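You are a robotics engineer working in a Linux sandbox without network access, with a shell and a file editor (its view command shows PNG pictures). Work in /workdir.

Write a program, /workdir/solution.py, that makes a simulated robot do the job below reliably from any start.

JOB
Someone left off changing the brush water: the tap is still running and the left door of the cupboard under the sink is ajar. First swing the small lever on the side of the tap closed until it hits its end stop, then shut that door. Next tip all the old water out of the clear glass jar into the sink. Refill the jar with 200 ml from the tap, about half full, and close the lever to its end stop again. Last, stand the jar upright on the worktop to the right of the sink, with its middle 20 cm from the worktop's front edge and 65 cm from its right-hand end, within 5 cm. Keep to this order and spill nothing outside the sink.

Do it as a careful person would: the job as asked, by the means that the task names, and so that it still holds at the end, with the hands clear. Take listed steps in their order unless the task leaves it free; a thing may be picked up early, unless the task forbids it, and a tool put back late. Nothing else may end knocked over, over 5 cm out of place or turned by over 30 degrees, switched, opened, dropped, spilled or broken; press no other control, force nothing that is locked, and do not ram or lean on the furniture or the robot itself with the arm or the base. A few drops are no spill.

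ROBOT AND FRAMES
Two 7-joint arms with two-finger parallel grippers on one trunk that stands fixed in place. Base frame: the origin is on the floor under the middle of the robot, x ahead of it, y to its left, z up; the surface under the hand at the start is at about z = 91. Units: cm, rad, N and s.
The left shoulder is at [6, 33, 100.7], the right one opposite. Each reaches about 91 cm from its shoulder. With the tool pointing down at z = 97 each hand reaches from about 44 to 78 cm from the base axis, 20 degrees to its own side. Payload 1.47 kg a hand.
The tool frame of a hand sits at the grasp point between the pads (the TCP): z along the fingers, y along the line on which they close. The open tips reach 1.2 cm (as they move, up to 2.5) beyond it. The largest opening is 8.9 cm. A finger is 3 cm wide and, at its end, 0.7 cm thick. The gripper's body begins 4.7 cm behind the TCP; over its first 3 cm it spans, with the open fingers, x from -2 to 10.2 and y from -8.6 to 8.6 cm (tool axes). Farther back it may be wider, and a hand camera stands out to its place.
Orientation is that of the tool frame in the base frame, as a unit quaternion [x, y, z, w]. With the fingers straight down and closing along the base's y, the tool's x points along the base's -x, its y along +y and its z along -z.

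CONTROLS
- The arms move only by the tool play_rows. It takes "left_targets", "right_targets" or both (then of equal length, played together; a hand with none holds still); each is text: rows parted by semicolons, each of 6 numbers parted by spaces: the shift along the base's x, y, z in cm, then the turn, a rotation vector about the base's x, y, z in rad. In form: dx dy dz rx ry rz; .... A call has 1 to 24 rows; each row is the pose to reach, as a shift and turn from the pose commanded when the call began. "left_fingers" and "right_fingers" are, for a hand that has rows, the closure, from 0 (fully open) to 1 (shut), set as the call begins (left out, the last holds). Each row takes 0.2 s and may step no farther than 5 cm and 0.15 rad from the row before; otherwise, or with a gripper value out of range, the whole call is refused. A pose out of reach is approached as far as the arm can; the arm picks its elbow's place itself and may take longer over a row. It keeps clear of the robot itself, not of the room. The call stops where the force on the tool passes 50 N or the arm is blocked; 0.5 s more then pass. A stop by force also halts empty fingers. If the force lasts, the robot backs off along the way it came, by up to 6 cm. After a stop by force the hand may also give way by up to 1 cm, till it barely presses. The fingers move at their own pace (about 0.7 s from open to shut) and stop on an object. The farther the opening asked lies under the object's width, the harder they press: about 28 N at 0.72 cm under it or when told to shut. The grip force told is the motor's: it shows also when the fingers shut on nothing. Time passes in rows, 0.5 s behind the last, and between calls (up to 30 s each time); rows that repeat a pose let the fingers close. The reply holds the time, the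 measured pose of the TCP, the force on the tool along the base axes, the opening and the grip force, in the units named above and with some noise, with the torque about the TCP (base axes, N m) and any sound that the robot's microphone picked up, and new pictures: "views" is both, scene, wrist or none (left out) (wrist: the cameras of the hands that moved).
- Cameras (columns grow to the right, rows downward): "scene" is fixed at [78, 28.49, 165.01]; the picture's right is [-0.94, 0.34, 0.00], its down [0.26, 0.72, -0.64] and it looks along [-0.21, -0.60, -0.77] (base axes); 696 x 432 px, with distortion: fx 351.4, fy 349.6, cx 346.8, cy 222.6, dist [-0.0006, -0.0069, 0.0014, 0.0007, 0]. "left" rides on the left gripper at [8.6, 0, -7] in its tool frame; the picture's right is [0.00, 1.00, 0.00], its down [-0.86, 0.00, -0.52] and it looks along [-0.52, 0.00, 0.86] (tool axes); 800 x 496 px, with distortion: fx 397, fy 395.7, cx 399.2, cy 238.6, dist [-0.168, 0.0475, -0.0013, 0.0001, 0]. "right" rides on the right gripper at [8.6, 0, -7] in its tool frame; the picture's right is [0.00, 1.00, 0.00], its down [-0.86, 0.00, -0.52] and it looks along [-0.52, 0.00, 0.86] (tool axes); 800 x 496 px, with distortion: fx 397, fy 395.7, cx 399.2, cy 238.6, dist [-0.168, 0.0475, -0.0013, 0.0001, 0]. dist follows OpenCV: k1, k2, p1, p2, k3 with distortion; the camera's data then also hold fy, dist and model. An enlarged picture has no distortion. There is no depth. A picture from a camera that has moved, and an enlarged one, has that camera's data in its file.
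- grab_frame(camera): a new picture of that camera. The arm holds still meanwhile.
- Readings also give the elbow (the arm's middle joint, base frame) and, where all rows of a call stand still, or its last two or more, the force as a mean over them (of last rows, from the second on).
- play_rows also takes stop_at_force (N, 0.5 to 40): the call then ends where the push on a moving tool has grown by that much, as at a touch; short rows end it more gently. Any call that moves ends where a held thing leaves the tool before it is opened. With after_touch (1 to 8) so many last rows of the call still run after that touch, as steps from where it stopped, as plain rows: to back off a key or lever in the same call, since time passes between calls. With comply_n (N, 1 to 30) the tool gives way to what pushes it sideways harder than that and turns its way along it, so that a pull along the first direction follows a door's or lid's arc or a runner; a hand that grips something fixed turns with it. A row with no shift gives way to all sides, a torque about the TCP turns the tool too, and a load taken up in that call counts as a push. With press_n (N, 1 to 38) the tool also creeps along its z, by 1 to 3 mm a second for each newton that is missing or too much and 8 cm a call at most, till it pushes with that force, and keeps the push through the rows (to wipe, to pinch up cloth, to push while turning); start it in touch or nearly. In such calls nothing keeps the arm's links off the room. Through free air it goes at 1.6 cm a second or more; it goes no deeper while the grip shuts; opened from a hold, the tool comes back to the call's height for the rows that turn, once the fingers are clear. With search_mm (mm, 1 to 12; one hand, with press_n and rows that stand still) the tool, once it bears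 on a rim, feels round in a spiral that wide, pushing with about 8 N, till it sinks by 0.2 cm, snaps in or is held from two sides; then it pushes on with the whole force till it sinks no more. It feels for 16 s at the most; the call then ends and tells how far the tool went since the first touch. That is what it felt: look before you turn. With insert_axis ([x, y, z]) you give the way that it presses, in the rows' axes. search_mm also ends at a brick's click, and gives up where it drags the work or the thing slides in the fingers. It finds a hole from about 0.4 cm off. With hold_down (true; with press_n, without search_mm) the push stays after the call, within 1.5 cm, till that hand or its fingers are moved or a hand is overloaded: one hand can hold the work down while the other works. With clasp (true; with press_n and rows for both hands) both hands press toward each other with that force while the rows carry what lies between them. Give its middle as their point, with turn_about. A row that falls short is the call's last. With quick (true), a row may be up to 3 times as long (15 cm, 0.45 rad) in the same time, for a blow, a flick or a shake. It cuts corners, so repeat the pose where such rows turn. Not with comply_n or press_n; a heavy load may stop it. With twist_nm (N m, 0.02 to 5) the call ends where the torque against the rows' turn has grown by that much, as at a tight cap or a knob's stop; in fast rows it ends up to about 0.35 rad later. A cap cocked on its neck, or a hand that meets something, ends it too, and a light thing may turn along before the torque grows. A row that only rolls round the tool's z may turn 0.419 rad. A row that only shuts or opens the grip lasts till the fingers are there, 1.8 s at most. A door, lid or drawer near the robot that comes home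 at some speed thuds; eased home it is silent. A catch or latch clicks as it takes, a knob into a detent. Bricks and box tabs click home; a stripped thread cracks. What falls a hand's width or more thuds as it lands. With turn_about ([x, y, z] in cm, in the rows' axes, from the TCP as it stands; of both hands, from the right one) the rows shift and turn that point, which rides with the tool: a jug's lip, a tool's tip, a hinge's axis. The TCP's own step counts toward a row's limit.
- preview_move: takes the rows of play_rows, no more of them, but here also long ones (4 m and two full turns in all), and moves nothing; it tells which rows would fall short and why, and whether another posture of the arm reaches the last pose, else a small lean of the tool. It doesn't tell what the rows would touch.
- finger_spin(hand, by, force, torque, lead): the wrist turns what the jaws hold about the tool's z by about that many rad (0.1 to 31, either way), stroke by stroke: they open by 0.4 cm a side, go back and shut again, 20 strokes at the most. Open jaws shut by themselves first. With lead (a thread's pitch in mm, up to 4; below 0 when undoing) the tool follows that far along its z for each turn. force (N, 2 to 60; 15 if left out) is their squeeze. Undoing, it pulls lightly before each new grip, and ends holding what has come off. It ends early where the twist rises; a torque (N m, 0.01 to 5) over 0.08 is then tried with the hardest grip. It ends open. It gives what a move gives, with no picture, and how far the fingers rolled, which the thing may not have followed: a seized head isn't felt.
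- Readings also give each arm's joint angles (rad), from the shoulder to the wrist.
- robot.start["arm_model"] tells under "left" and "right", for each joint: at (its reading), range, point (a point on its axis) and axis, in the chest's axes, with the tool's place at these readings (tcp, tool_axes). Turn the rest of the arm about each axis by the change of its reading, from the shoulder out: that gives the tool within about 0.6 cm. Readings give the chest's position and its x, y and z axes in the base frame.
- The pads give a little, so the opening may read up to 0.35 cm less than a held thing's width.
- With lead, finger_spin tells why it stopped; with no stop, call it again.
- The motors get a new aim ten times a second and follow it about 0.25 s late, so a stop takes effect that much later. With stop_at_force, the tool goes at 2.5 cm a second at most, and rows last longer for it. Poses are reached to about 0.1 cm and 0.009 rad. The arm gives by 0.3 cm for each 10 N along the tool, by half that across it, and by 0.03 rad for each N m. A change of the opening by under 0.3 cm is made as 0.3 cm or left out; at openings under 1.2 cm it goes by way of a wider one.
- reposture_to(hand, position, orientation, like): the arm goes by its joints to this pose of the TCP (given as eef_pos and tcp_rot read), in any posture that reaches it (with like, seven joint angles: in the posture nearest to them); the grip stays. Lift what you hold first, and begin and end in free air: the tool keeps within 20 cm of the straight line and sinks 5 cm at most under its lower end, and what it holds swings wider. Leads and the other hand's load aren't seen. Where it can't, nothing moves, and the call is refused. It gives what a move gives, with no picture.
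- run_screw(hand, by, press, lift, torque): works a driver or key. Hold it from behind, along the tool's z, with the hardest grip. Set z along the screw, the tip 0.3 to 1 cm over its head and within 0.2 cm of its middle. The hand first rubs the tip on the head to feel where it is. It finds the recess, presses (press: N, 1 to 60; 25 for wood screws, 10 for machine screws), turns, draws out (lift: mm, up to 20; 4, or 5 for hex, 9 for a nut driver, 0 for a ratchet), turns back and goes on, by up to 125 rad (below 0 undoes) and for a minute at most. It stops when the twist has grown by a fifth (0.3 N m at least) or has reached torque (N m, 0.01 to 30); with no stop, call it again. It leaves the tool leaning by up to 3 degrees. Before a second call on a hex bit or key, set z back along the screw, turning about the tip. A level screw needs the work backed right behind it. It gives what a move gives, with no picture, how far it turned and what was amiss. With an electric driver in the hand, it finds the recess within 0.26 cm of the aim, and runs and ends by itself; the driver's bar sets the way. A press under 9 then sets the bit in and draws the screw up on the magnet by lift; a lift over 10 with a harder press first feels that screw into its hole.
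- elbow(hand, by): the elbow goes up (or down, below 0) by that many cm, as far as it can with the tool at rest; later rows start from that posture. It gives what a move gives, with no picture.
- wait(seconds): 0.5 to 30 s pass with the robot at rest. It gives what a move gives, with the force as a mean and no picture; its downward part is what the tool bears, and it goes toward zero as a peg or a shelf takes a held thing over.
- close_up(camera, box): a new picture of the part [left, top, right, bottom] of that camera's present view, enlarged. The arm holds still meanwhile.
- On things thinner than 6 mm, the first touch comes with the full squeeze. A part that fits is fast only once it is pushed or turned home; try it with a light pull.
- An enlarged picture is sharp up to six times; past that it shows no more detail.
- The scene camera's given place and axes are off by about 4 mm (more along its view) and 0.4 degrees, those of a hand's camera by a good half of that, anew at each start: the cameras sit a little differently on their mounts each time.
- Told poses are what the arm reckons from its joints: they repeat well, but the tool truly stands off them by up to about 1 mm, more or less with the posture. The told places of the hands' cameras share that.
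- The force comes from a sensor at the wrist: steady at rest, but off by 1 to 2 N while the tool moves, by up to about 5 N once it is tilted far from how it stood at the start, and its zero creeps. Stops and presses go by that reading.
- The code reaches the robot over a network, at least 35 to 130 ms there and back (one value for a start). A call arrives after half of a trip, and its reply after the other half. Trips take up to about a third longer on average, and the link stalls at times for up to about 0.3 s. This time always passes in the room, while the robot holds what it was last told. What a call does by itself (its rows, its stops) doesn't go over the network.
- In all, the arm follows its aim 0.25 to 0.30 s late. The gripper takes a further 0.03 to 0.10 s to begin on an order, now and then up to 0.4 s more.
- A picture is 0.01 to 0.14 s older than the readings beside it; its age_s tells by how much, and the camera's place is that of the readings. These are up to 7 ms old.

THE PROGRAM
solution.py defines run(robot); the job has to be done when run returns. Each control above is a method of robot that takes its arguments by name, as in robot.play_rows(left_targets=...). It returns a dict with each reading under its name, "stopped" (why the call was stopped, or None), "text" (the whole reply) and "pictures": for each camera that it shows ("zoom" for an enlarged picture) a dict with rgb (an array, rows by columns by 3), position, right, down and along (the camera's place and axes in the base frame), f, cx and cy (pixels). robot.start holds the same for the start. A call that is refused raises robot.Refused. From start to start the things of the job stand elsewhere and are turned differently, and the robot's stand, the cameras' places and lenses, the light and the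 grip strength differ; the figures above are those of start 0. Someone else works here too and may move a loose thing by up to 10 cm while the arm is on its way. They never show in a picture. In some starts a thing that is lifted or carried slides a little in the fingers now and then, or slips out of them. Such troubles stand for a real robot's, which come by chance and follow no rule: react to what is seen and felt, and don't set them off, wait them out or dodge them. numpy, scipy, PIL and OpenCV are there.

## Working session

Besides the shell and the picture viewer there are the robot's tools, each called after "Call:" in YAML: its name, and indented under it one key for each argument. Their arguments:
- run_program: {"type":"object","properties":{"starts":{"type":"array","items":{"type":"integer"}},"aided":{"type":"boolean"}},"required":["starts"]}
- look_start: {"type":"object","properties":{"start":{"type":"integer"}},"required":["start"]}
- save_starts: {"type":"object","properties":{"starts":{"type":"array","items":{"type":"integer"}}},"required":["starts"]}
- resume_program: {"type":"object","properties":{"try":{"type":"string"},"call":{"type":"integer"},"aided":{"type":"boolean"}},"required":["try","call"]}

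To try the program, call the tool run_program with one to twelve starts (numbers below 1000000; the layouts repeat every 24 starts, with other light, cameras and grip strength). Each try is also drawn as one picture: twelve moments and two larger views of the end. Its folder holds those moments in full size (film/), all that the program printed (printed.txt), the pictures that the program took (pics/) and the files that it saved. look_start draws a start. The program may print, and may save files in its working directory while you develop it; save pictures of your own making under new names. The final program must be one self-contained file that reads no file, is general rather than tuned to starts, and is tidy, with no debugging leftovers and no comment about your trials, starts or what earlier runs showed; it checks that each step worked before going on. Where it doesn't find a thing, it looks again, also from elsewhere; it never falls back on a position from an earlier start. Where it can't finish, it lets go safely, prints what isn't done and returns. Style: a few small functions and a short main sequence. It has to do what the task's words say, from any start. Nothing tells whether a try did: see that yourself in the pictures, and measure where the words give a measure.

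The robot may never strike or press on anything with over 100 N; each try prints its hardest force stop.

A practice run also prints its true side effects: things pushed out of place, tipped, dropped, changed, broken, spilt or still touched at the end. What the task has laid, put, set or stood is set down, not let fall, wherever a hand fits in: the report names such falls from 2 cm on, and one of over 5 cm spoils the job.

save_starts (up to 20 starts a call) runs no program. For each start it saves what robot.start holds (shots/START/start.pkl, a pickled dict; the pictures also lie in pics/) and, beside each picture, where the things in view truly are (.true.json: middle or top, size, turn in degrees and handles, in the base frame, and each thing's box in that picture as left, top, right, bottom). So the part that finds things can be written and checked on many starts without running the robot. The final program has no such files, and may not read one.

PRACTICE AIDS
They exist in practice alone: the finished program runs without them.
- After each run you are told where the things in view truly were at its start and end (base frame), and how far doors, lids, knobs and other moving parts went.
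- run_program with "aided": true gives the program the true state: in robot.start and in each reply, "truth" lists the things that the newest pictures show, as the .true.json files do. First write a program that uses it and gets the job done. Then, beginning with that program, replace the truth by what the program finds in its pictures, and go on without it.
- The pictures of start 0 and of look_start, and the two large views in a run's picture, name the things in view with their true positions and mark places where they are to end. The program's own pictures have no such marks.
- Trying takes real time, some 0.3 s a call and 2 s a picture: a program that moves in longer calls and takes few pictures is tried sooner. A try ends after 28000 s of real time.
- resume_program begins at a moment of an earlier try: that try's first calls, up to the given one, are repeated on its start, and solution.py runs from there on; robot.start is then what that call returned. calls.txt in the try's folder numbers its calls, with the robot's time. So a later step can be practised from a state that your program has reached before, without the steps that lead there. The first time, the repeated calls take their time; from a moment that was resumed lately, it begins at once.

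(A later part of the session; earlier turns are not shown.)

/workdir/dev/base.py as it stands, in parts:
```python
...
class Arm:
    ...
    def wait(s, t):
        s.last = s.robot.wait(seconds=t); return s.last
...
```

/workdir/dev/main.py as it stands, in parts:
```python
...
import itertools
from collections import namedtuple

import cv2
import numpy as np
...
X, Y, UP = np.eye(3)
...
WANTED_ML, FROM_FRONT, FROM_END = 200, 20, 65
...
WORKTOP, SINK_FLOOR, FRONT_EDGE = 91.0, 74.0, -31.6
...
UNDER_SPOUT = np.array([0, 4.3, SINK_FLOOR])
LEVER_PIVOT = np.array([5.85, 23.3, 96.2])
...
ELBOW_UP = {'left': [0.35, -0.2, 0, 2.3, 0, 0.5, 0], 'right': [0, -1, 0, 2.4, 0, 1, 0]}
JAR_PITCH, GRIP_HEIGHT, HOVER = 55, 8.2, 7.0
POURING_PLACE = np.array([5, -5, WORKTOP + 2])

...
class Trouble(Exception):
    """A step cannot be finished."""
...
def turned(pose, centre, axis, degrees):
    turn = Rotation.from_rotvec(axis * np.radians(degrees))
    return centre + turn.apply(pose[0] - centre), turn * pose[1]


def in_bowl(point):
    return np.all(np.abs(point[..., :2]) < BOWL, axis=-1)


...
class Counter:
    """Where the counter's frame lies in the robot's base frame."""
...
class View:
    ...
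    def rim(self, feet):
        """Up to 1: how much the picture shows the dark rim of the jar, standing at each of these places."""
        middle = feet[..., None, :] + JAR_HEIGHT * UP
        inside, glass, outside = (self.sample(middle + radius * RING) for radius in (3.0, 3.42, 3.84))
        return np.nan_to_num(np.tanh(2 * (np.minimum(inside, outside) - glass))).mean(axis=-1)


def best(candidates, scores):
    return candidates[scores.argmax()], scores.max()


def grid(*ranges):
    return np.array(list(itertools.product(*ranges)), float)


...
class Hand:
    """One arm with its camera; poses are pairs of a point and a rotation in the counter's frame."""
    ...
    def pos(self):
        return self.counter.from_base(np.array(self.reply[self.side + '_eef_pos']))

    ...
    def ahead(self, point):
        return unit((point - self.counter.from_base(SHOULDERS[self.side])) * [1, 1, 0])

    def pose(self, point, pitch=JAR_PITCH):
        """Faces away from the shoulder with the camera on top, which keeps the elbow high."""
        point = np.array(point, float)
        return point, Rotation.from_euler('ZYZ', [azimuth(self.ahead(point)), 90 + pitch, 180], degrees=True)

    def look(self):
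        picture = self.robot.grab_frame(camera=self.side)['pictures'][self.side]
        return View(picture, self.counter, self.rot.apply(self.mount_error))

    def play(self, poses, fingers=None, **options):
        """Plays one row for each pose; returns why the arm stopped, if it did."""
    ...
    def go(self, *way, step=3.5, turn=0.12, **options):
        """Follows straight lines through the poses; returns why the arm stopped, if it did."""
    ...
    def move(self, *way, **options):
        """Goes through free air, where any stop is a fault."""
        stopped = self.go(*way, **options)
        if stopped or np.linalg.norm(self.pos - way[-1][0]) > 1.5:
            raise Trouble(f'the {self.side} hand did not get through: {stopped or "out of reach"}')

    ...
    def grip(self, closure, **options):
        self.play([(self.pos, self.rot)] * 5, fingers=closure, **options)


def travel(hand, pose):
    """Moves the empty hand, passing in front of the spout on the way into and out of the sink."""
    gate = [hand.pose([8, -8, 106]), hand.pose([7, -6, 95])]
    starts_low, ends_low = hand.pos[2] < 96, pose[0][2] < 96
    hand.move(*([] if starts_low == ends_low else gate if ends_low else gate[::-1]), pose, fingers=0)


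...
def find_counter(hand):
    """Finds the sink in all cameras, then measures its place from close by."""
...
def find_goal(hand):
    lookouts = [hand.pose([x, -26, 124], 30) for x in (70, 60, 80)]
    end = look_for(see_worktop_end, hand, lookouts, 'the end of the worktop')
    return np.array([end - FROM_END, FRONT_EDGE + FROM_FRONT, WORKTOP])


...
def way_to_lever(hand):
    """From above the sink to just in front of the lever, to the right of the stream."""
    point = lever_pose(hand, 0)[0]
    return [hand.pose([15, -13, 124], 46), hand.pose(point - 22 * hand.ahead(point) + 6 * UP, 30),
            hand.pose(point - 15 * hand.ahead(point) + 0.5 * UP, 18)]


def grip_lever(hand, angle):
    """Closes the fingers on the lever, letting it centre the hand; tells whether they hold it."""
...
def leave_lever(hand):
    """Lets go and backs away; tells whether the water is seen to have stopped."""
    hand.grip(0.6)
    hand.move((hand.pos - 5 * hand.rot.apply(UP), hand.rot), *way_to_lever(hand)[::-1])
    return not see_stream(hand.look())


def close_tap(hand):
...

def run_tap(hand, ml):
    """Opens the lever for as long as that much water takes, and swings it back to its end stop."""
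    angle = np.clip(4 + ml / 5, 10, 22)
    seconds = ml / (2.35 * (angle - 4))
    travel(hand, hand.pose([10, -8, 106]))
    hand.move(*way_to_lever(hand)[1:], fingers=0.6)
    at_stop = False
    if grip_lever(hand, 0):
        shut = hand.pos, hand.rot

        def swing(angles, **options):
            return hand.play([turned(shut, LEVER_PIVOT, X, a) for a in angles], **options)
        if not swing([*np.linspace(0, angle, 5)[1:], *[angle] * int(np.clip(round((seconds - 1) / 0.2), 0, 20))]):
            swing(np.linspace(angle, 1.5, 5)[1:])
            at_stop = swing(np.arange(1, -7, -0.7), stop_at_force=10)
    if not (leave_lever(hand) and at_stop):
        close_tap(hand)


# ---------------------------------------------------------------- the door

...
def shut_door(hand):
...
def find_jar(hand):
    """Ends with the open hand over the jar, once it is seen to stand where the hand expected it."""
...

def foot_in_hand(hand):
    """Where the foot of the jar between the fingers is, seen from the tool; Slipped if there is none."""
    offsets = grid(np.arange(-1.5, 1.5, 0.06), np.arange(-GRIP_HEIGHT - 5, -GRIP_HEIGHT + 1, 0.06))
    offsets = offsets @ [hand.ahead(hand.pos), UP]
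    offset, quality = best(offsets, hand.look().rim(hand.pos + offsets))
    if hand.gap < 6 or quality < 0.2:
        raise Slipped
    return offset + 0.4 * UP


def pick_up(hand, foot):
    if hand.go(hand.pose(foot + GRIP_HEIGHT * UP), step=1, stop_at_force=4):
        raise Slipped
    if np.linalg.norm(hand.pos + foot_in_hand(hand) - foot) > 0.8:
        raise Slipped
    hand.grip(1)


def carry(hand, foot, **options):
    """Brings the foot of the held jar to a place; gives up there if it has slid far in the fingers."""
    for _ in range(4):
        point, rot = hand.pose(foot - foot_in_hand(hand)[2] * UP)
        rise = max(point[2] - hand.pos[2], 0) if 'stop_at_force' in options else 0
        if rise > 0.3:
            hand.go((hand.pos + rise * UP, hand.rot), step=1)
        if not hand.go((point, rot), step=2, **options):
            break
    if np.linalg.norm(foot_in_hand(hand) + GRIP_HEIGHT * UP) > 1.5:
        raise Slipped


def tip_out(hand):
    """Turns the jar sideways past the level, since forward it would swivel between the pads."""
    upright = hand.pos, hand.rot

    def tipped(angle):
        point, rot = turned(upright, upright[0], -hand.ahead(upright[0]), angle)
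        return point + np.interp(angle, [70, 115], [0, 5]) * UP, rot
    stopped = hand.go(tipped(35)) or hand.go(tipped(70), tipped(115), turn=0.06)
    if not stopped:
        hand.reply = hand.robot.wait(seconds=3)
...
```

View /workdir/runs/017_start1/film.png

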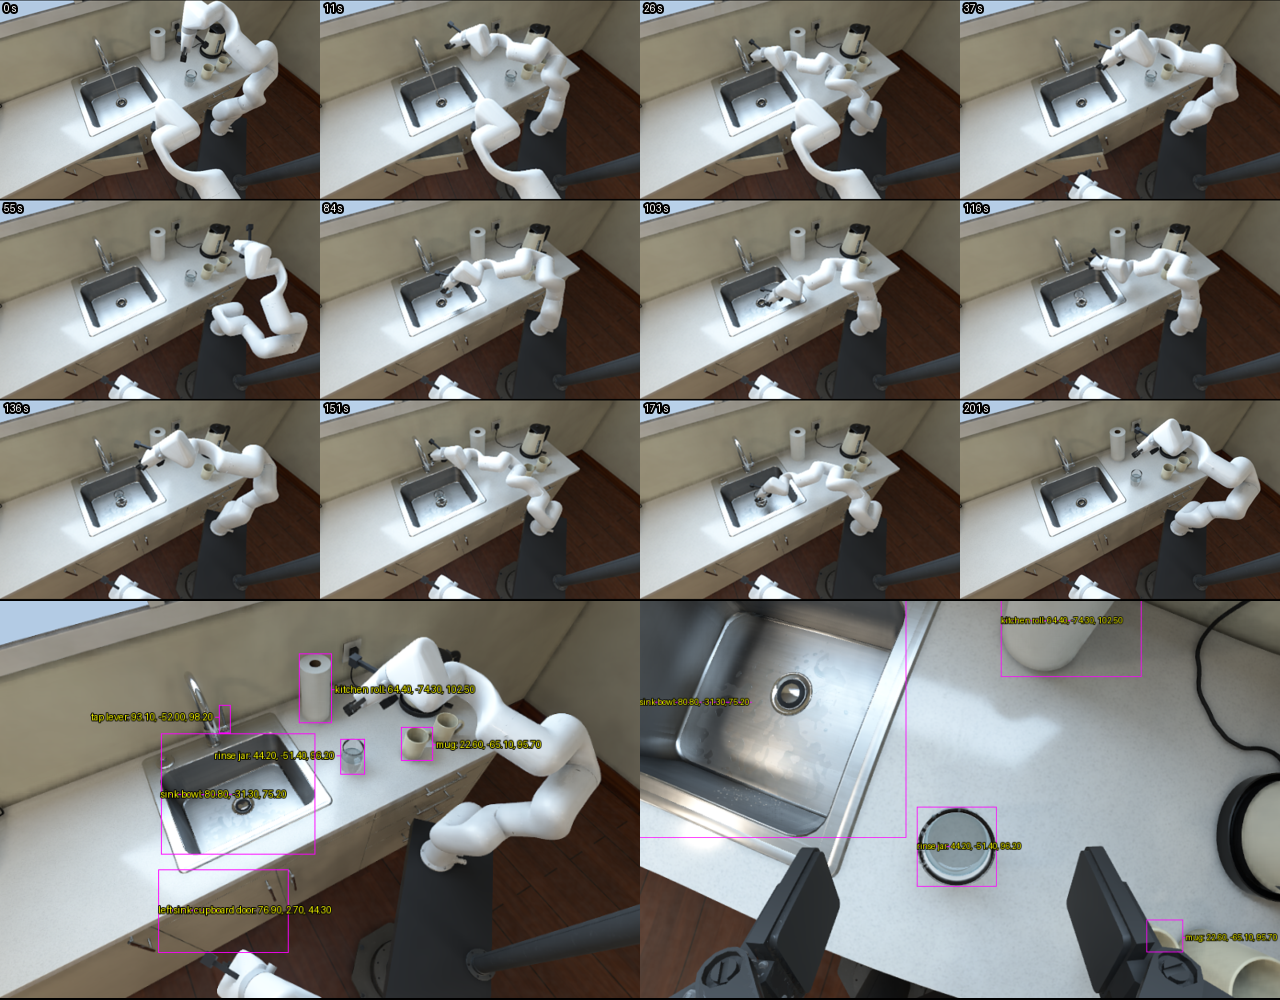

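```bash
cd /workdir && python3 - <<'E'
s=open('dev/main.py').read()
a=s.index('def foot_in_hand'); 
s=s[:a]+'''def foot_in_hand(hand):
    """Where the foot of the jar between the fingers is, seen from the tool; Slipped if there is none."""
    offsets = grid(np.arange(-1.5, 1.5, 0.06), np.arange(-GRIP_HEIGHT - 5, -GRIP_HEIGHT + 1, 0.06))
    offsets = offsets @ [hand.ahead(hand.pos), UP]
    offset, quality = best(offsets, hand.look().rim(hand.pos + offsets))
    if hand.gap < 6 or quality < 0.2:
        raise Slipped
    return offset + 0.4 * UP


def pick_up(hand, foot):
    blocked = hand.go(hand.pose(foot + GRIP_HEIGHT * UP), step=1, stop_at_force=4)
    if blocked or np.linalg.norm(hand.pos + foot_in_hand(hand) - foot) > 0.8:
        raise Slipped
    hand.grip(1)
    hand.go((hand.pos + CLEARANCE * UP, hand.rot), step=1)


def carry(hand, place):
    """Brings the foot of the jar to the place: low over the worktop, up or down only in the middle of the sink."""
    offset = foot_in_hand(hand)
    shaft = [POURING_PLACE, POURING_PLACE * [1, 1, 0] + (SINK_FLOOR + 3) * UP]
    starts_low, ends_low = hand.pos[2] < WORKTOP, place[2] < WORKTOP
    way = ([] if starts_low == ends_low else shaft if ends_low else shaft[::-1]) + [place]
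    for _ in range(8):
        point, rot = hand.pose(way[0] - offset[2] * UP)
        level = min(hand.pos[2], point[2]) > WORKTOP
        if level:
            stopped = hand.go(([*hand.pos[:2], point[2]], hand.rot), step=1) or hand.go((point, rot), step=2, stop_at_force=4)
        else:
            stopped = hand.go((point, rot), step=2)
        offset = foot_in_hand(hand)
        if not stopped:
            if np.linalg.norm(offset + GRIP_HEIGHT * UP) > 1.5:
                break
            way = [later for later in way if np.linalg.norm(later - way[0]) > 0.1]
            if not way:
                return
    raise Slipped


def tip_out(hand):
    """Turns the jar sideways past the level, since forward it would swivel between the pads."""
    upright = hand.pos, hand.rot

    def tipped(angle):
        point, rot = turned(upright, upright[0], -hand.ahead(upright[0]), angle)
        return point + np.interp(angle, [70, 115], [0, 5]) * UP, rot
    stopped = hand.go(tipped(35)) or hand.go(tipped(70), tipped(115), turn=0.06)
    if not stopped:
        hand.reply = hand.robot.wait(seconds=3)
        hand.go(tipped(70))
    hand.go(upright)
    if stopped:
        raise Slipped


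@contextmanager
def putting_down(hand):
    """However the handling of the jar ends, stands it on what is below and lifts the open hand off it."""
    try:
        yield
    except Slipped:
        print('The jar is not where the fingers should have it; looking for it again.')
    finally:
        grip_point = hand.pos * [1, 1, 0] + ((SINK_FLOOR if in_bowl(hand.pos) else WORKTOP) + GRIP_HEIGHT) * UP
        if 6 < hand.gap < 8.3:
            hand.go((grip_point - 1.5 * UP, hand.rot), step=0.4, stop_at_force=4)
            hand.grip(0)
        hand.move((np.maximum(hand.pos, grip_point + HOVER * UP), hand.rot))
        hand.grip(0)


def move_jar(hand, jar, place):
    with putting_down(hand):
        pick_up(hand, jar.foot)
        carry(hand, place + CLEARANCE * UP)


def empty_jar(hand):
    tipped = False
    for _ in range(8):
        jar = find_jar(hand)
        if tipped and jar.ml == 0:
            return
        with putting_down(hand):
            pick_up(hand, jar.foot)
            carry(hand, POURING_PLACE)
            tip_out(hand)
            tipped = True
            carry(hand, UNDER_SPOUT + CLEARANCE * UP)
    raise Trouble('the jar could not be emptied')


def fill_jar(hand):
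    for _ in range(10):
        jar = find_jar(hand)
        if abs(jar.ml - WANTED_ML) < 15:
            return
        if jar.ml > WANTED_ML:
            empty_jar(hand)
        elif np.linalg.norm(jar.foot - UNDER_SPOUT) > 1.2:
            move_jar(hand, jar, UNDER_SPOUT)
        else:
            run_tap(hand, WANTED_ML - jar.ml)
    raise Trouble('the jar could not be filled to the mark')


def stand_jar(hand, goal):
    for _ in range(10):
        jar = find_jar(hand)
        if abs(jar.ml - WANTED_ML) > 25:
            fill_jar(hand)
        elif np.linalg.norm(jar.foot - goal) > 1.5:
            move_jar(hand, jar, goal)
        else:
            travel(hand, hand.pose(goal + 30 * UP))
            print(f'The jar holds {jar.ml:.0f} ml and stands {np.linalg.norm(jar.foot - goal):.1f} cm from its place.')
            return
    raise Trouble('the jar could not be stood at its place')


def run(robot):
    counter = Counter()
    right, left = Hand(robot, 'right', counter), Hand(robot, 'left', counter)
    to_do = ['close the tap', 'shut the door', 'empty the jar', 'refill the jar', 'stand the jar on the worktop']
    try:
        find_counter(right)
        close_tap(right)
        to_do.pop(0)
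        shut_door(left)
        to_do.pop(0)
        goal = find_goal(right)
        empty_jar(right)
        to_do.pop(0)
        fill_jar(right)
        to_do.pop(0)
        stand_jar(right, goal)
    except (Trouble, robot.Refused) as trouble:
        print(f'Stopped: {trouble}. Not done: {", ".join(to_do)}.')
        for hand in (right, left):
            hand.back_off()
'''
s=s.replace("from collections import namedtuple\n","from collections import namedtuple\nfrom contextlib import contextmanager\n")
s=s.replace("JAR_PITCH, GRIP_HEIGHT, HOVER = 55, 8.2, 7.0\nPOURING_PLACE = np.array([5, -5, WORKTOP + 2])","JAR_PITCH, GRIP_HEIGHT, HOVER, CLEARANCE = 55, 8.2, 7.0, 2.0\nPOURING_PLACE = np.array([5, -5, WORKTOP + CLEARANCE])")
s=s.replace('''        self.play([(self.pos, self.rot)] * 5, fingers=closure, **options)
''','''        self.play([(self.pos, self.rot)] * 5, fingers=closure, **options)

    def back_off(self):
        self.grip(0.6 if self.gap < 6 else 0)
        self.go((self.pos - 8 * self.rot.apply(UP), self.rot), stop_at_force=10)
''')
a=s.index('def run_tap'); b=s.index('# ---------------------------------------------------------------- the door')
s=s[:a]+'''def run_tap(hand, ml):
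    """Opens the lever for as long as that much water takes, and swings it back to its end stop."""
    angle = np.clip(4 + ml / 5, 10, 24)
    seconds = ml / (2.15 * (angle - 4))
    travel(hand, hand.pose([10, -8, 106]))
    hand.move(*way_to_lever(hand)[1:], fingers=0.6)
    at_stop = False
    if grip_lever(hand, 0):
        shut = hand.pos, hand.rot
        opening = [*np.linspace(0, angle, 5)[1:], *[angle] * int(np.clip(round((seconds - 1) / 0.2), 0, 20))]
        hand.play([turned(shut, LEVER_PIVOT, X, a) for a in opening])
        hand.go(turned(shut, LEVER_PIVOT, X, 1.5), turn=0.11)
        at_stop = hand.go(*[turned(shut, LEVER_PIVOT, X, a) for a in np.arange(1, -7, -0.7)], stop_at_force=10)
    if not (leave_lever(hand) and at_stop):
        close_tap(hand)


'''+s[b:]
open('dev/main.py','w').write(s)
E
cat dev/main.py dev/debug.py > solution.py && python3 -c "import solution"
cat > dev/rep.py <<'E'
import sys,glob,re
for r in sorted(glob.glob('/workdir/runs/%s_start*'%sys.argv[1]),key=lambda s:int(s.split('start')[-1])):
    L=open(r+'/log.txt').read().splitlines(); out=[]
    for l in L:
        w=l.split()
        if 'see_water' in l: out.append('w%s(%s)'%(w[3].split('.')[0],w[-1]))
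        elif 'see_lever' in l: out.append('L%s'%w[3][:4])
        elif 'see_door' in l: out.append('D%s'%w[3][:4])
        elif 'stream' in l: out.append('s'+w[-1])
        elif 'see_jar None' in l: out.append('nojar(%s)'%w[-1])
        elif 'foot_in_hand raised' in l: out.append('LOST%s@%s'%(w[1],w[0]))
        elif 'foot_in_hand' in l:
            z=float(re.findall(r'-?[\d.]+',l.split('[')[1].split(']')[0])[2])
            if z<-8.75 or float(w[-1])<.33: out.append('h%.1f(%s)'%(z,w[-1]))
        elif 'left the tool' in l: out.append('DROP'+l.split(' at ')[1].split(' F ')[0].replace('  ',' '))
        elif 'stopped' in l and 'changed by' not in l: out.append('STOP:'+l[:200])
        elif 'False' in l: out.append(w[2]+'=False')
    print(r.split('/')[-1],*out)
E
```

```text
(no output)
```

Call:
run_program:
  starts: [24,26,28,29,30,31,32,33,34,35,36,38]

```text
start 24: the program ran to its end; ended at 187 s after 93 calls; force stops 0; side effects: none; picture: runs/018_start24/film.png
truly, at the start (base frame, cm): tap lever middle [85.1, -58.2, 97.7], turned to 40.0 degrees (shut 0.0, open 40.0); left sink cupboard door middle [65.3, 1.5, 44.3], turned to 20.0 degrees (shut 0.0, open 94.0); rinse jar middle [47.5, -57.4, 96.2], turned -68.0 degrees; sink bowl middle [73.7, -38.4, 75.2], turned -135.0 degrees; right worktop top [25.7, -85.5, 91.0], turned -135.0 degrees; mug middle [15.6, -72.1, 95.7], turned -135.0 degrees
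truly, at the end (base frame, cm): tap lever middle [86.0, -59.1, 98.2], turned to -0.0 degrees (shut 0.0, open 40.0); left sink cupboard door middle [69.8, -4.4, 44.3], turned to -0.0 degrees (shut 0.0, open 94.0); rinse jar middle [37.0, -58.6, 96.2], turned -77.0 degrees; sink bowl middle [73.7, -38.4, 75.2], turned -135.0 degrees; right worktop top [25.7, -85.5, 91.0], turned -135.0 degrees; kitchen roll middle [57.3, -81.3, 102.5], turned 135.0 degrees; mug middle [15.6, -72.1, 95.7], turned -135.0 degrees
truly, parts that move: tap lever turns from 0 (shut) to 40 (open) degrees: 40 at the start, 0 to 40 on the way, -0 at the end; left sink cupboard door turns from 0 (shut) to 94 (open) degrees: 20 at the start, -0 to 20 on the way, -0 at the end; tap spout turns from 0 (shut) to 60 (open) degrees: 0 at the start, 0 to 0 on the way, -0 at the end; right sink cupboard door turns from 0 (shut) to 94 (open) degrees: 0 at the start, 0 to 0 on the way, 0 at the end; kettle lid turns from 0 (shut) to 82 (open) degrees: -0 at the start, -0 to -0 on the way, -0 at the end; kettle switch turns from 0 (shut) to 14 (open) degrees: 0 at the start, 0 to 0 on the way, 0 at the end; top drawer slides from 0 (shut) to 475 (open) mm: 0 at the start, 0 to 0 on the way, 0 at the end
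The jar holds 196 ml and stands 0.1 cm from its place.

start 26: the program ran to its end; ended at 185 s after 91 calls; force stops 0; side effects: none; picture: runs/018_start26/film.png
truly, at the start (base frame, cm): tap lever middle [92.2, -51.1, 97.7], turned to 40.0 degrees (shut 0.0, open 40.0); left sink cupboard door middle [72.4, 8.5, 44.3], turned to 20.0 degrees (shut 0.0, open 94.0); rinse jar middle [49.8, -55.4, 96.2], turned 178.0 degrees; sink bowl middle [80.8, -31.3, 75.2], turned -135.0 degrees; right worktop top [32.8, -78.4, 91.0], turned -135.0 degrees
truly, at the end (base frame, cm): tap lever middle [93.1, -52.0, 98.2], turned to -0.0 degrees (shut 0.0, open 40.0); left sink cupboard door middle [76.9, 2.7, 44.3], turned to -0.0 degrees (shut 0.0, open 94.0); rinse jar middle [44.0, -51.7, 96.2], turned 179.0 degrees; sink bowl middle [80.8, -31.3, 75.2], turned -135.0 degrees; right worktop top [32.8, -78.4, 91.0], turned -135.0 degrees; kitchen roll middle [64.4, -74.3, 102.5], turned 135.0 degrees; mug middle [22.6, -65.1, 95.7], turned -135.0 degrees
truly, parts that move: tap lever turns from 0 (shut) to 40 (open) degrees: 40 at the start, -0 to 40 on the way, -0 at the end; left sink cupboard door turns from 0 (shut) to 94 (open) degrees: 20 at the start, -0 to 20 on the way, -0 at the end; tap spout turns from 0 (shut) to 60 (open) degrees: 0 at the start, 0 to 0 on the way, 0 at the end; right sink cupboard door turns from 0 (shut) to 94 (open) degrees: 0 at the start, 0 to 0 on the way, 0 at the end; kettle lid turns from 0 (shut) to 82 (open) degrees: -0 at the start, -0 to -0 on the way, -0 at the end; kettle switch turns from 0 (shut) to 14 (open) degrees: 0 at the start, 0 to 0 on the way, 0 at the end; top drawer slides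 from 0 (shut) to 475 (open) mm: 0 at the start, 0 to 0 on the way, 0 at the end
The jar holds 199 ml and stands 0.1 cm from its place.

start 28: the program ran to its end; ended at 183 s after 93 calls; force stops 0; side effects: none; picture: runs/018_start28/film.png
truly, at the start (base frame, cm): tap lever middle [85.1, -58.2, 97.7], turned to 40.0 degrees (shut 0.0, open 40.0); left sink cupboard door middle [65.3, 1.5, 44.3], turned to 20.0 degrees (shut 0.0, open 94.0); rinse jar middle [28.4, -56.9, 96.2], turned 53.0 degrees; sink bowl middle [73.7, -38.4, 75.2], turned -135.0 degrees; right worktop top [25.7, -85.5, 91.0], turned -135.0 degrees
truly, at the end (base frame, cm): tap lever middle [86.0, -59.1, 98.2], turned to 0.0 degrees (shut 0.0, open 40.0); left sink cupboard door middle [69.8, -4.4, 44.3], turned to -0.0 degrees (shut 0.0, open 94.0); rinse jar middle [37.0, -58.8, 96.2], turned 61.0 degrees; sink bowl middle [73.7, -38.4, 75.2], turned -135.0 degrees; right worktop top [25.7, -85.5, 91.0], turned -135.0 degrees; kitchen roll middle [57.3, -81.3, 102.5], turned 135.0 degrees; mug middle [15.6, -72.1, 95.7], turned -135.0 degrees
truly, parts that move: tap lever turns from 0 (shut) to 40 (open) degrees: 40 at the start, -0 to 40 on the way, 0 at the end; left sink cupboard door turns from 0 (shut) to 94 (open) degrees: 20 at the start, -0 to 20 on the way, -0 at the end; tap spout turns from 0 (shut) to 60 (open) degrees: 0 at the start, 0 to 0 on the way, 0 at the end; right sink cupboard door turns from 0 (shut) to 94 (open) degrees: 0 at the start, 0 to 0 on the way, 0 at the end; kettle lid turns from 0 (shut) to 82 (open) degrees: -0 at the start, -0 to -0 on the way, -0 at the end; kettle switch turns from 0 (shut) to 14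 (open) degrees: 0 at the start, 0 to 0 on the way, 0 at the end; top drawer slides from 0 (shut) to 475 (open) mm: 0 at the start, 0 to 0 on the way, 0 at the end
The jar holds 203 ml and stands 0.1 cm from its place.

start 29: the program ran to its end; ended at 184 s after 91 calls; force stops 0; side effects: none; picture: runs/018_start29/film.png
truly, at the start (base frame, cm): tap lever middle [85.1, -58.2, 97.7], turned to 40.0 degrees (shut 0.0, open 40.0); left sink cupboard door middle [65.3, 1.5, 44.3], turned to 20.0 degrees (shut 0.0, open 94.0); rinse jar middle [33.2, -62.2, 96.2], turned 142.0 degrees; sink bowl middle [73.7, -38.4, 75.2], turned -135.0 degrees; right worktop top [25.7, -85.5, 91.0], turned -135.0 degrees
truly, at the end (base frame, cm): tap lever middle [86.0, -59.1, 98.2], turned to 0.1 degrees (shut 0.0, open 40.0); left sink cupboard door middle [69.8, -4.4, 44.3], turned to -0.0 degrees (shut 0.0, open 94.0); rinse jar middle [37.4, -58.3, 96.2], turned 147.0 degrees; sink bowl middle [73.7, -38.4, 75.2], turned -135.0 degrees; right worktop top [25.7, -85.5, 91.0], turned -135.0 degrees; kitchen roll middle [57.3, -81.3, 102.5], turned 135.0 degrees; mug middle [15.6, -72.1, 95.7], turned -135.0 degrees
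truly, parts that move: tap lever turns from 0 (shut) to 40 (open) degrees: 40 at the start, 0 to 40 on the way, 0.1 at the end; left sink cupboard door turns from 0 (shut) to 94 (open) degrees: 20 at the start, -0 to 20 on the way, -0 at the end; tap spout turns from 0 (shut) to 60 (open) degrees: 0 at the start, 0 to 0 on the way, 0 at the end; right sink cupboard door turns from 0 (shut) to 94 (open) degrees: 0 at the start, 0 to 0 on the way, 0 at the end; kettle lid turns from 0 (shut) to 82 (open) degrees: -0 at the start, -0 to -0 on the way, -0 at the end; kettle switch turns from 0 (shut) to 14 (open) degrees: 0 at the start, 0 to 0 on the way, 0 at the end; top drawer slides from 0 (shut) to 475 (open) mm: 0 at the start, 0 to 0 on the way, 0 at the end; second drawer slides from 0 (shut) to 475 (open) mm: 0 at the start, 0 to 0 on the way, 0 at the end
The jar holds 198 ml and stands 0.1 cm from its place.

start 30: the program ran to its end; ended at 181 s after 93 calls; force stops 0; side effects: none; picture: runs/018_start30/film.png
truly, at the start (base frame, cm): tap lever middle [85.1, -58.2, 97.7], turned to 40.0 degrees (shut 0.0, open 40.0); left sink cupboard door middle [65.3, 1.5, 44.3], turned to 20.0 degrees (shut 0.0, open 94.0); rinse jar middle [36.9, -46.1, 96.2], turned 97.0 degrees; sink bowl middle [73.7, -38.4, 75.2], turned -135.0 degrees; right worktop top [25.7, -85.5, 91.0], turned -135.0 degrees
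truly, at the end (base frame, cm): tap lever middle [86.0, -59.1, 98.2], turned to -0.0 degrees (shut 0.0, open 40.0); left sink cupboard door middle [69.8, -4.4, 44.3], turned to -0.0 degrees (shut 0.0, open 94.0); rinse jar middle [37.2, -58.5, 96.2], turned 89.0 degrees; sink bowl middle [73.7, -38.4, 75.2], turned -135.0 degrees; right worktop top [25.7, -85.5, 91.0], turned -135.0 degrees; kitchen roll middle [57.3, -81.3, 102.5], turned 135.0 degrees; mug middle [15.6, -72.1, 95.7], turned -135.0 degrees
truly, parts that move: tap lever turns from 0 (shut) to 40 (open) degrees: 40 at the start, -0 to 40 on the way, -0 at the end; left sink cupboard door turns from 0 (shut) to 94 (open) degrees: 20 at the start, -0 to 20 on the way, -0 at the end; tap spout turns from 0 (shut) to 60 (open) degrees: 0 at the start, 0 to 0 on the way, 0 at the end; right sink cupboard door turns from 0 (shut) to 94 (open) degrees: 0 at the start, 0 to 0 on the way, 0 at the end; kettle lid turns from 0 (shut) to 82 (open) degrees: -0 at the start, -0 to -0 on the way, -0 at the end; kettle switch turns from 0 (shut) to 14 (open) degrees: 0 at the start, 0 to 0 on the way, 0 at the end; top drawer slides from 0 (shut) to 475 (open) mm: 0 at the start, 0 to 0 on the way, 0 at the end
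The jar holds 202 ml and stands 0.1 cm from its place.

start 31: the program ran to its end; ended at 189 s after 93 calls; force stops 0; side effects: none; picture: runs/018_start31/film.png
truly, at the start (base frame, cm): tap lever middle [88.7, -54.7, 97.7], turned to 40.0 degrees (shut 0.0, open 40.0); left sink cupboard door middle [68.9, 5.0, 44.3], turned to 20.0 degrees (shut 0.0, open 94.0); rinse jar middle [33.9, -49.4, 96.2], turned 24.0 degrees; sink bowl middle [77.3, -34.8, 75.2], turned -135.0 degrees; right worktop top [29.2, -81.9, 91.0], turned -135.0 degrees; mug middle [19.1, -68.6, 95.7], turned -135.0 degrees
truly, at the end (base frame, cm): tap lever middle [89.5, -55.6, 98.2], turned to -0.0 degrees (shut 0.0, open 40.0); left sink cupboard door middle [73.3, -0.9, 44.3], turned to -0.0 degrees (shut 0.0, open 94.0); rinse jar middle [40.4, -54.7, 96.2], turned 20.0 degrees; sink bowl middle [77.3, -34.8, 75.2], turned -135.0 degrees; right worktop top [29.2, -81.9, 91.0], turned -135.0 degrees; mug middle [19.1, -68.6, 95.7], turned -135.0 degrees; kitchen roll middle [60.8, -77.8, 102.5], turned 135.0 degrees
truly, parts that move: tap lever turns from 0 (shut) to 40 (open) degrees: 40 at the start, -0 to 40 on the way, -0 at the end; left sink cupboard door turns from 0 (shut) to 94 (open) degrees: 20 at the start, -0 to 20 on the way, -0 at the end; tap spout turns from 0 (shut) to 60 (open) degrees: 0 at the start, 0 to 0 on the way, 0 at the end; right sink cupboard door turns from 0 (shut) to 94 (open) degrees: 0 at the start, 0 to 0 on the way, 0 at the end; kettle lid turns from 0 (shut) to 82 (open) degrees: -0 at the start, -0 to -0 on the way, -0 at the end; kettle switch turns from 0 (shut) to 14 (open) degrees: 0 at the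 start, 0 to 0 on the way, 0 at the end; top drawer slides from 0 (shut) to 475 (open) mm: 0 at the start, 0 to 0 on the way, 0 at the end
The jar holds 208 ml and stands 0.1 cm from its place.

start 32: the program ran to its end; ended at 180 s after 93 calls; force stops 0; side effects: none; picture: runs/018_start32/film.png
truly, at the start (base frame, cm): tap lever middle [85.1, -58.2, 97.7], turned to 40.0 degrees (shut 0.0, open 40.0); left sink cupboard door middle [65.3, 1.5, 44.3], turned to 20.0 degrees (shut 0.0, open 94.0); rinse jar middle [44.2, -57.1, 96.2], turned -61.0 degrees; sink bowl middle [73.7, -38.4, 75.2], turned -135.0 degrees; right worktop top [25.7, -85.5, 91.0], turned -135.0 degrees; mug middle [15.6, -72.1, 95.7], turned -135.0 degrees
truly, at the end (base frame, cm): tap lever middle [86.0, -59.1, 98.2], turned to 0.0 degrees (shut 0.0, open 40.0); left sink cupboard door middle [69.8, -4.4, 44.3], turned to -0.0 degrees (shut 0.0, open 94.0); rinse jar middle [37.2, -58.5, 96.2], turned -65.0 degrees; sink bowl middle [73.7, -38.4, 75.2], turned -135.0 degrees; right worktop top [25.7, -85.5, 91.0], turned -135.0 degrees; kitchen roll middle [57.3, -81.3, 102.5], turned 135.0 degrees; mug middle [15.6, -72.1, 95.7], turned -135.0 degrees
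truly, parts that move: tap lever turns from 0 (shut) to 40 (open) degrees: 40 at the start, 0 to 40 on the way, 0 at the end; left sink cupboard door turns from 0 (shut) to 94 (open) degrees: 20 at the start, -0 to 20 on the way, -0 at the end; tap spout turns from 0 (shut) to 60 (open) degrees: 0 at the start, 0 to 0 on the way, -0 at the end; right sink cupboard door turns from 0 (shut) to 94 (open) degrees: 0 at the start, 0 to 0 on the way, 0 at the end; kettle lid turns from 0 (shut) to 82 (open) degrees: -0 at the start, -0 to -0 on the way, -0 at the end; kettle switch turns from 0 (shut) to 14 (open) degrees: 0 at the start, 0 to 0 on the way, 0 at the end; top drawer slides from 0 (shut) to 475 (open) mm: 0 at the start, 0 to 0 on the way, 0 at the end
The jar holds 203 ml and stands 0.1 cm from its place.

start 33: the program ran to its end; ended at 182 s after 93 calls; force stops 0; side effects: none; picture: runs/018_start33/film.png
truly, at the start (base frame, cm): tap lever middle [85.1, -58.2, 97.7], turned to 40.0 degrees (shut 0.0, open 40.0); left sink cupboard door middle [65.3, 1.5, 44.3], turned to 20.0 degrees (shut 0.0, open 94.0); rinse jar middle [36.9, -58.0, 96.2], turned 82.0 degrees; sink bowl middle [73.7, -38.4, 75.2], turned -135.0 degrees; right worktop top [25.7, -85.5, 91.0], turned -135.0 degrees; mug middle [15.6, -72.1, 95.7], turned -135.0 degrees
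truly, at the end (base frame, cm): tap lever middle [86.0, -59.1, 98.2], turned to -0.0 degrees (shut 0.0, open 40.0); left sink cupboard door middle [69.8, -4.4, 44.3], turned to -0.0 degrees (shut 0.0, open 94.0); rinse jar middle [36.8, -58.6, 96.2], turned 81.0 degrees; sink bowl middle [73.7, -38.4, 75.2], turned -135.0 degrees; right worktop top [25.7, -85.5, 91.0], turned -135.0 degrees; mug middle [15.6, -72.1, 95.7], turned -135.0 degrees; kitchen roll middle [57.3, -81.3, 102.5], turned 135.0 degrees
truly, parts that move: tap lever turns from 0 (shut) to 40 (open) degrees: 40 at the start, 0 to 40 on the way, -0 at the end; left sink cupboard door turns from 0 (shut) to 94 (open) degrees: 20 at the start, -0 to 20 on the way, -0 at the end; tap spout turns from 0 (shut) to 60 (open) degrees: 0 at the start, 0 to 0 on the way, -0 at the end; right sink cupboard door turns from 0 (shut) to 94 (open) degrees: 0 at the start, 0 to 0 on the way, 0 at the end; kettle lid turns from 0 (shut) to 82 (open) degrees: -0 at the start, -0 to -0 on the way, -0 at the end; kettle switch turns from 0 (shut) to 14 (open) degrees: 0 at the start, 0 to 0 on the way, 0 at the end; top drawer slides from 0 (shut) to 475 (open) mm: 0 at the start, 0 to 0 on the way, 0 at the end
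The jar holds 194 ml and stands 0.1 cm from its place.

start 34: the program ran to its end; ended at 190 s after 93 calls; force stops 0; side effects: none; picture: runs/018_start34/film.png
truly, at the start (base frame, cm): tap lever middle [88.7, -54.7, 97.7], turned to 40.0 degrees (shut 0.0, open 40.0); left sink cupboard door middle [68.9, 5.0, 44.3], turned to 20.0 degrees (shut 0.0, open 94.0); rinse jar middle [38.0, -47.4, 96.2], turned 134.0 degrees; sink bowl middle [77.3, -34.8, 75.2], turned -135.0 degrees; right worktop top [29.2, -81.9, 91.0], turned -135.0 degrees
truly, at the end (base frame, cm): tap lever middle [89.5, -55.6, 98.2], turned to 0.0 degrees (shut 0.0, open 40.0); left sink cupboard door middle [73.3, -0.9, 44.3], turned to -0.0 degrees (shut 0.0, open 94.0); rinse jar middle [40.5, -55.0, 96.2], turned 125.0 degrees; sink bowl middle [77.3, -34.8, 75.2], turned -135.0 degrees; right worktop top [29.2, -81.9, 91.0], turned -135.0 degrees; kitchen roll middle [60.8, -77.8, 102.5], turned 135.0 degrees; mug middle [19.1, -68.6, 95.7], turned -135.0 degrees
truly, parts that move: tap lever turns from 0 (shut) to 40 (open) degrees: 40 at the start, -0 to 40 on the way, 0 at the end; left sink cupboard door turns from 0 (shut) to 94 (open) degrees: 20 at the start, -0 to 20 on the way, -0 at the end; tap spout turns from 0 (shut) to 60 (open) degrees: 0 at the start, 0 to 0 on the way, -0 at the end; right sink cupboard door turns from 0 (shut) to 94 (open) degrees: 0 at the start, 0 to 0 on the way, 0 at the end; kettle lid turns from 0 (shut) to 82 (open) degrees: -0 at the start, -0 to -0 on the way, -0 at the end; kettle switch turns from 0 (shut) to 14 (open) degrees: 0 at the start, 0 to 0 on the way, 0 at the end; top drawer slides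 from 0 (shut) to 475 (open) mm: 0 at the start, 0 to 0 on the way, 0 at the end
The jar holds 198 ml and stands 0.1 cm from its place.

start 35: the program ran to its end; ended at 186 s after 93 calls; force stops 0; side effects: none; picture: runs/018_start35/film.png
truly, at the start (base frame, cm): tap lever middle [85.1, -58.2, 97.7], turned to 40.0 degrees (shut 0.0, open 40.0); left sink cupboard door middle [65.3, 1.5, 44.3], turned to 20.0 degrees (shut 0.0, open 94.0); rinse jar middle [36.3, -58.3, 96.2], turned 14.0 degrees; sink bowl middle [73.7, -38.4, 75.2], turned -135.0 degrees; right worktop top [25.7, -85.5, 91.0], turned -135.0 degrees
truly, at the end (base frame, cm): tap lever middle [86.0, -59.1, 98.2], turned to 0.0 degrees (shut 0.0, open 40.0); left sink cupboard door middle [69.8, -4.4, 44.3], turned to -0.0 degrees (shut 0.0, open 94.0); rinse jar middle [37.1, -58.8, 96.2], turned 14.0 degrees; sink bowl middle [73.7, -38.4, 75.2], turned -135.0 degrees; right worktop top [25.7, -85.5, 91.0], turned -135.0 degrees; kitchen roll middle [57.3, -81.3, 102.5], turned 135.0 degrees; mug middle [15.6, -72.1, 95.7], turned -135.0 degrees
truly, parts that move: tap lever turns from 0 (shut) to 40 (open) degrees: 40 at the start, 0 to 40 on the way, 0 at the end; left sink cupboard door turns from 0 (shut) to 94 (open) degrees: 20 at the start, -0 to 20 on the way, -0 at the end; tap spout turns from 0 (shut) to 60 (open) degrees: 0 at the start, 0 to 0 on the way, 0 at the end; right sink cupboard door turns from 0 (shut) to 94 (open) degrees: 0 at the start, 0 to 0 on the way, 0 at the end; kettle lid turns from 0 (shut) to 82 (open) degrees: -0 at the start, -0 to -0 on the way, -0 at the end; kettle switch turns from 0 (shut) to 14 (open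) degrees: 0 at the start, 0 to 0 on the way, 0 at the end; top drawer slides from 0 (shut) to 475 (open) mm: 0 at the start, 0 to 0 on the way, 0 at the end
The jar holds 203 ml and stands 0.2 cm from its place.

start 36: the program ran to its end; ended at 185 s after 93 calls; force stops 0; side effects: none; picture: runs/018_start36/film.png
truly, at the start (base frame, cm): tap lever middle [88.7, -54.7, 97.7], turned to 40.0 degrees (shut 0.0, open 40.0); left sink cupboard door middle [68.9, 5.0, 44.3], turned to 20.0 degrees (shut 0.0, open 94.0); rinse jar middle [47.4, -55.3, 96.2], turned -49.0 degrees; sink bowl middle [77.3, -34.8, 75.2], turned -135.0 degrees; right worktop top [29.2, -81.9, 91.0], turned -135.0 degrees
truly, at the end (base frame, cm): tap lever middle [89.5, -55.6, 98.2], turned to -0.0 degrees (shut 0.0, open 40.0); left sink cupboard door middle [73.3, -0.9, 44.3], turned to -0.0 degrees (shut 0.0, open 94.0); rinse jar middle [40.7, -54.9, 96.2], turned -52.0 degrees; sink bowl middle [77.3, -34.8, 75.2], turned -135.0 degrees; right worktop top [29.2, -81.9, 91.0], turned -135.0 degrees; kitchen roll middle [60.8, -77.8, 102.5], turned 135.0 degrees; mug middle [19.1, -68.6, 95.7], turned -135.0 degrees
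truly, parts that move: tap lever turns from 0 (shut) to 40 (open) degrees: 40 at the start, 0 to 40 on the way, -0 at the end; left sink cupboard door turns from 0 (shut) to 94 (open) degrees: 20 at the start, -0 to 20 on the way, -0 at the end; tap spout turns from 0 (shut) to 60 (open) degrees: 0 at the start, 0 to 0 on the way, -0 at the end; right sink cupboard door turns from 0 (shut) to 94 (open) degrees: 0 at the start, 0 to 0 on the way, 0 at the end; kettle lid turns from 0 (shut) to 82 (open) degrees: -0 at the start, -0 to -0 on the way, -0 at the end; kettle switch turns from 0 (shut) to 14 (open) degrees: 0 at the start, 0 to 0 on the way, 0 at the end; top drawer slides from 0 (shut) to 475 (open) mm: 0 at the start, 0 to 0 on the way, 0 at the end
The jar holds 199 ml and stands 0.1 cm from its place.

start 38: the program ran to its end; ended at 183 s after 91 calls; force stops 0; side effects: none; picture: runs/018_start38/film.png
truly, at the start (base frame, cm): tap lever middle [85.1, -58.2, 97.7], turned to 40.0 degrees (shut 0.0, open 40.0); left sink cupboard door middle [65.3, 1.5, 44.3], turned to 20.0 degrees (shut 0.0, open 94.0); rinse jar middle [35.2, -65.3, 96.2], turned -24.0 degrees; sink bowl middle [73.7, -38.4, 75.2], turned -135.0 degrees; right worktop top [25.7, -85.5, 91.0], turned -135.0 degrees; mug middle [15.6, -72.1, 95.7], turned -135.0 degrees
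truly, at the end (base frame, cm): tap lever middle [86.0, -59.1, 98.2], turned to -0.0 degrees (shut 0.0, open 40.0); left sink cupboard door middle [69.8, -4.4, 44.3], turned to -0.0 degrees (shut 0.0, open 94.0); rinse jar middle [37.0, -58.8, 96.2], turned -15.0 degrees; sink bowl middle [73.7, -38.4, 75.2], turned -135.0 degrees; right worktop top [25.7, -85.5, 91.0], turned -135.0 degrees; kitchen roll middle [57.3, -81.3, 102.5], turned 135.0 degrees; mug middle [15.6, -72.1, 95.7], turned -135.0 degrees
truly, parts that move: tap lever turns from 0 (shut) to 40 (open) degrees: 40 at the start, -0 to 40 on the way, -0 at the end; left sink cupboard door turns from 0 (shut) to 94 (open) degrees: 20 at the start, -0 to 20 on the way, -0 at the end; tap spout turns from 0 (shut) to 60 (open) degrees: 0 at the start, 0 to 0 on the way, -0 at the end; right sink cupboard door turns from 0 (shut) to 94 (open) degrees: 0 at the start, 0 to 0 on the way, 0 at the end; kettle lid turns from 0 (shut) to 82 (open) degrees: -0 at the start, -0 to -0 on the way, -0 at the end; kettle switch turns from 0 (shut) to 14 (open) degrees: 0 at the start, 0 to 0 on the way, 0 at the end; top drawer slides from 0 (shut) to 475 (open) mm: 0 at the start, 0 to 0 on the way, 0 at the end; second drawer slides from 0 (shut) to 475 (open) mm: 0 at the start, 0 to 0 on the way, 0 at the end
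The jar holds 197 ml and stands 0.1 cm from its place.
```

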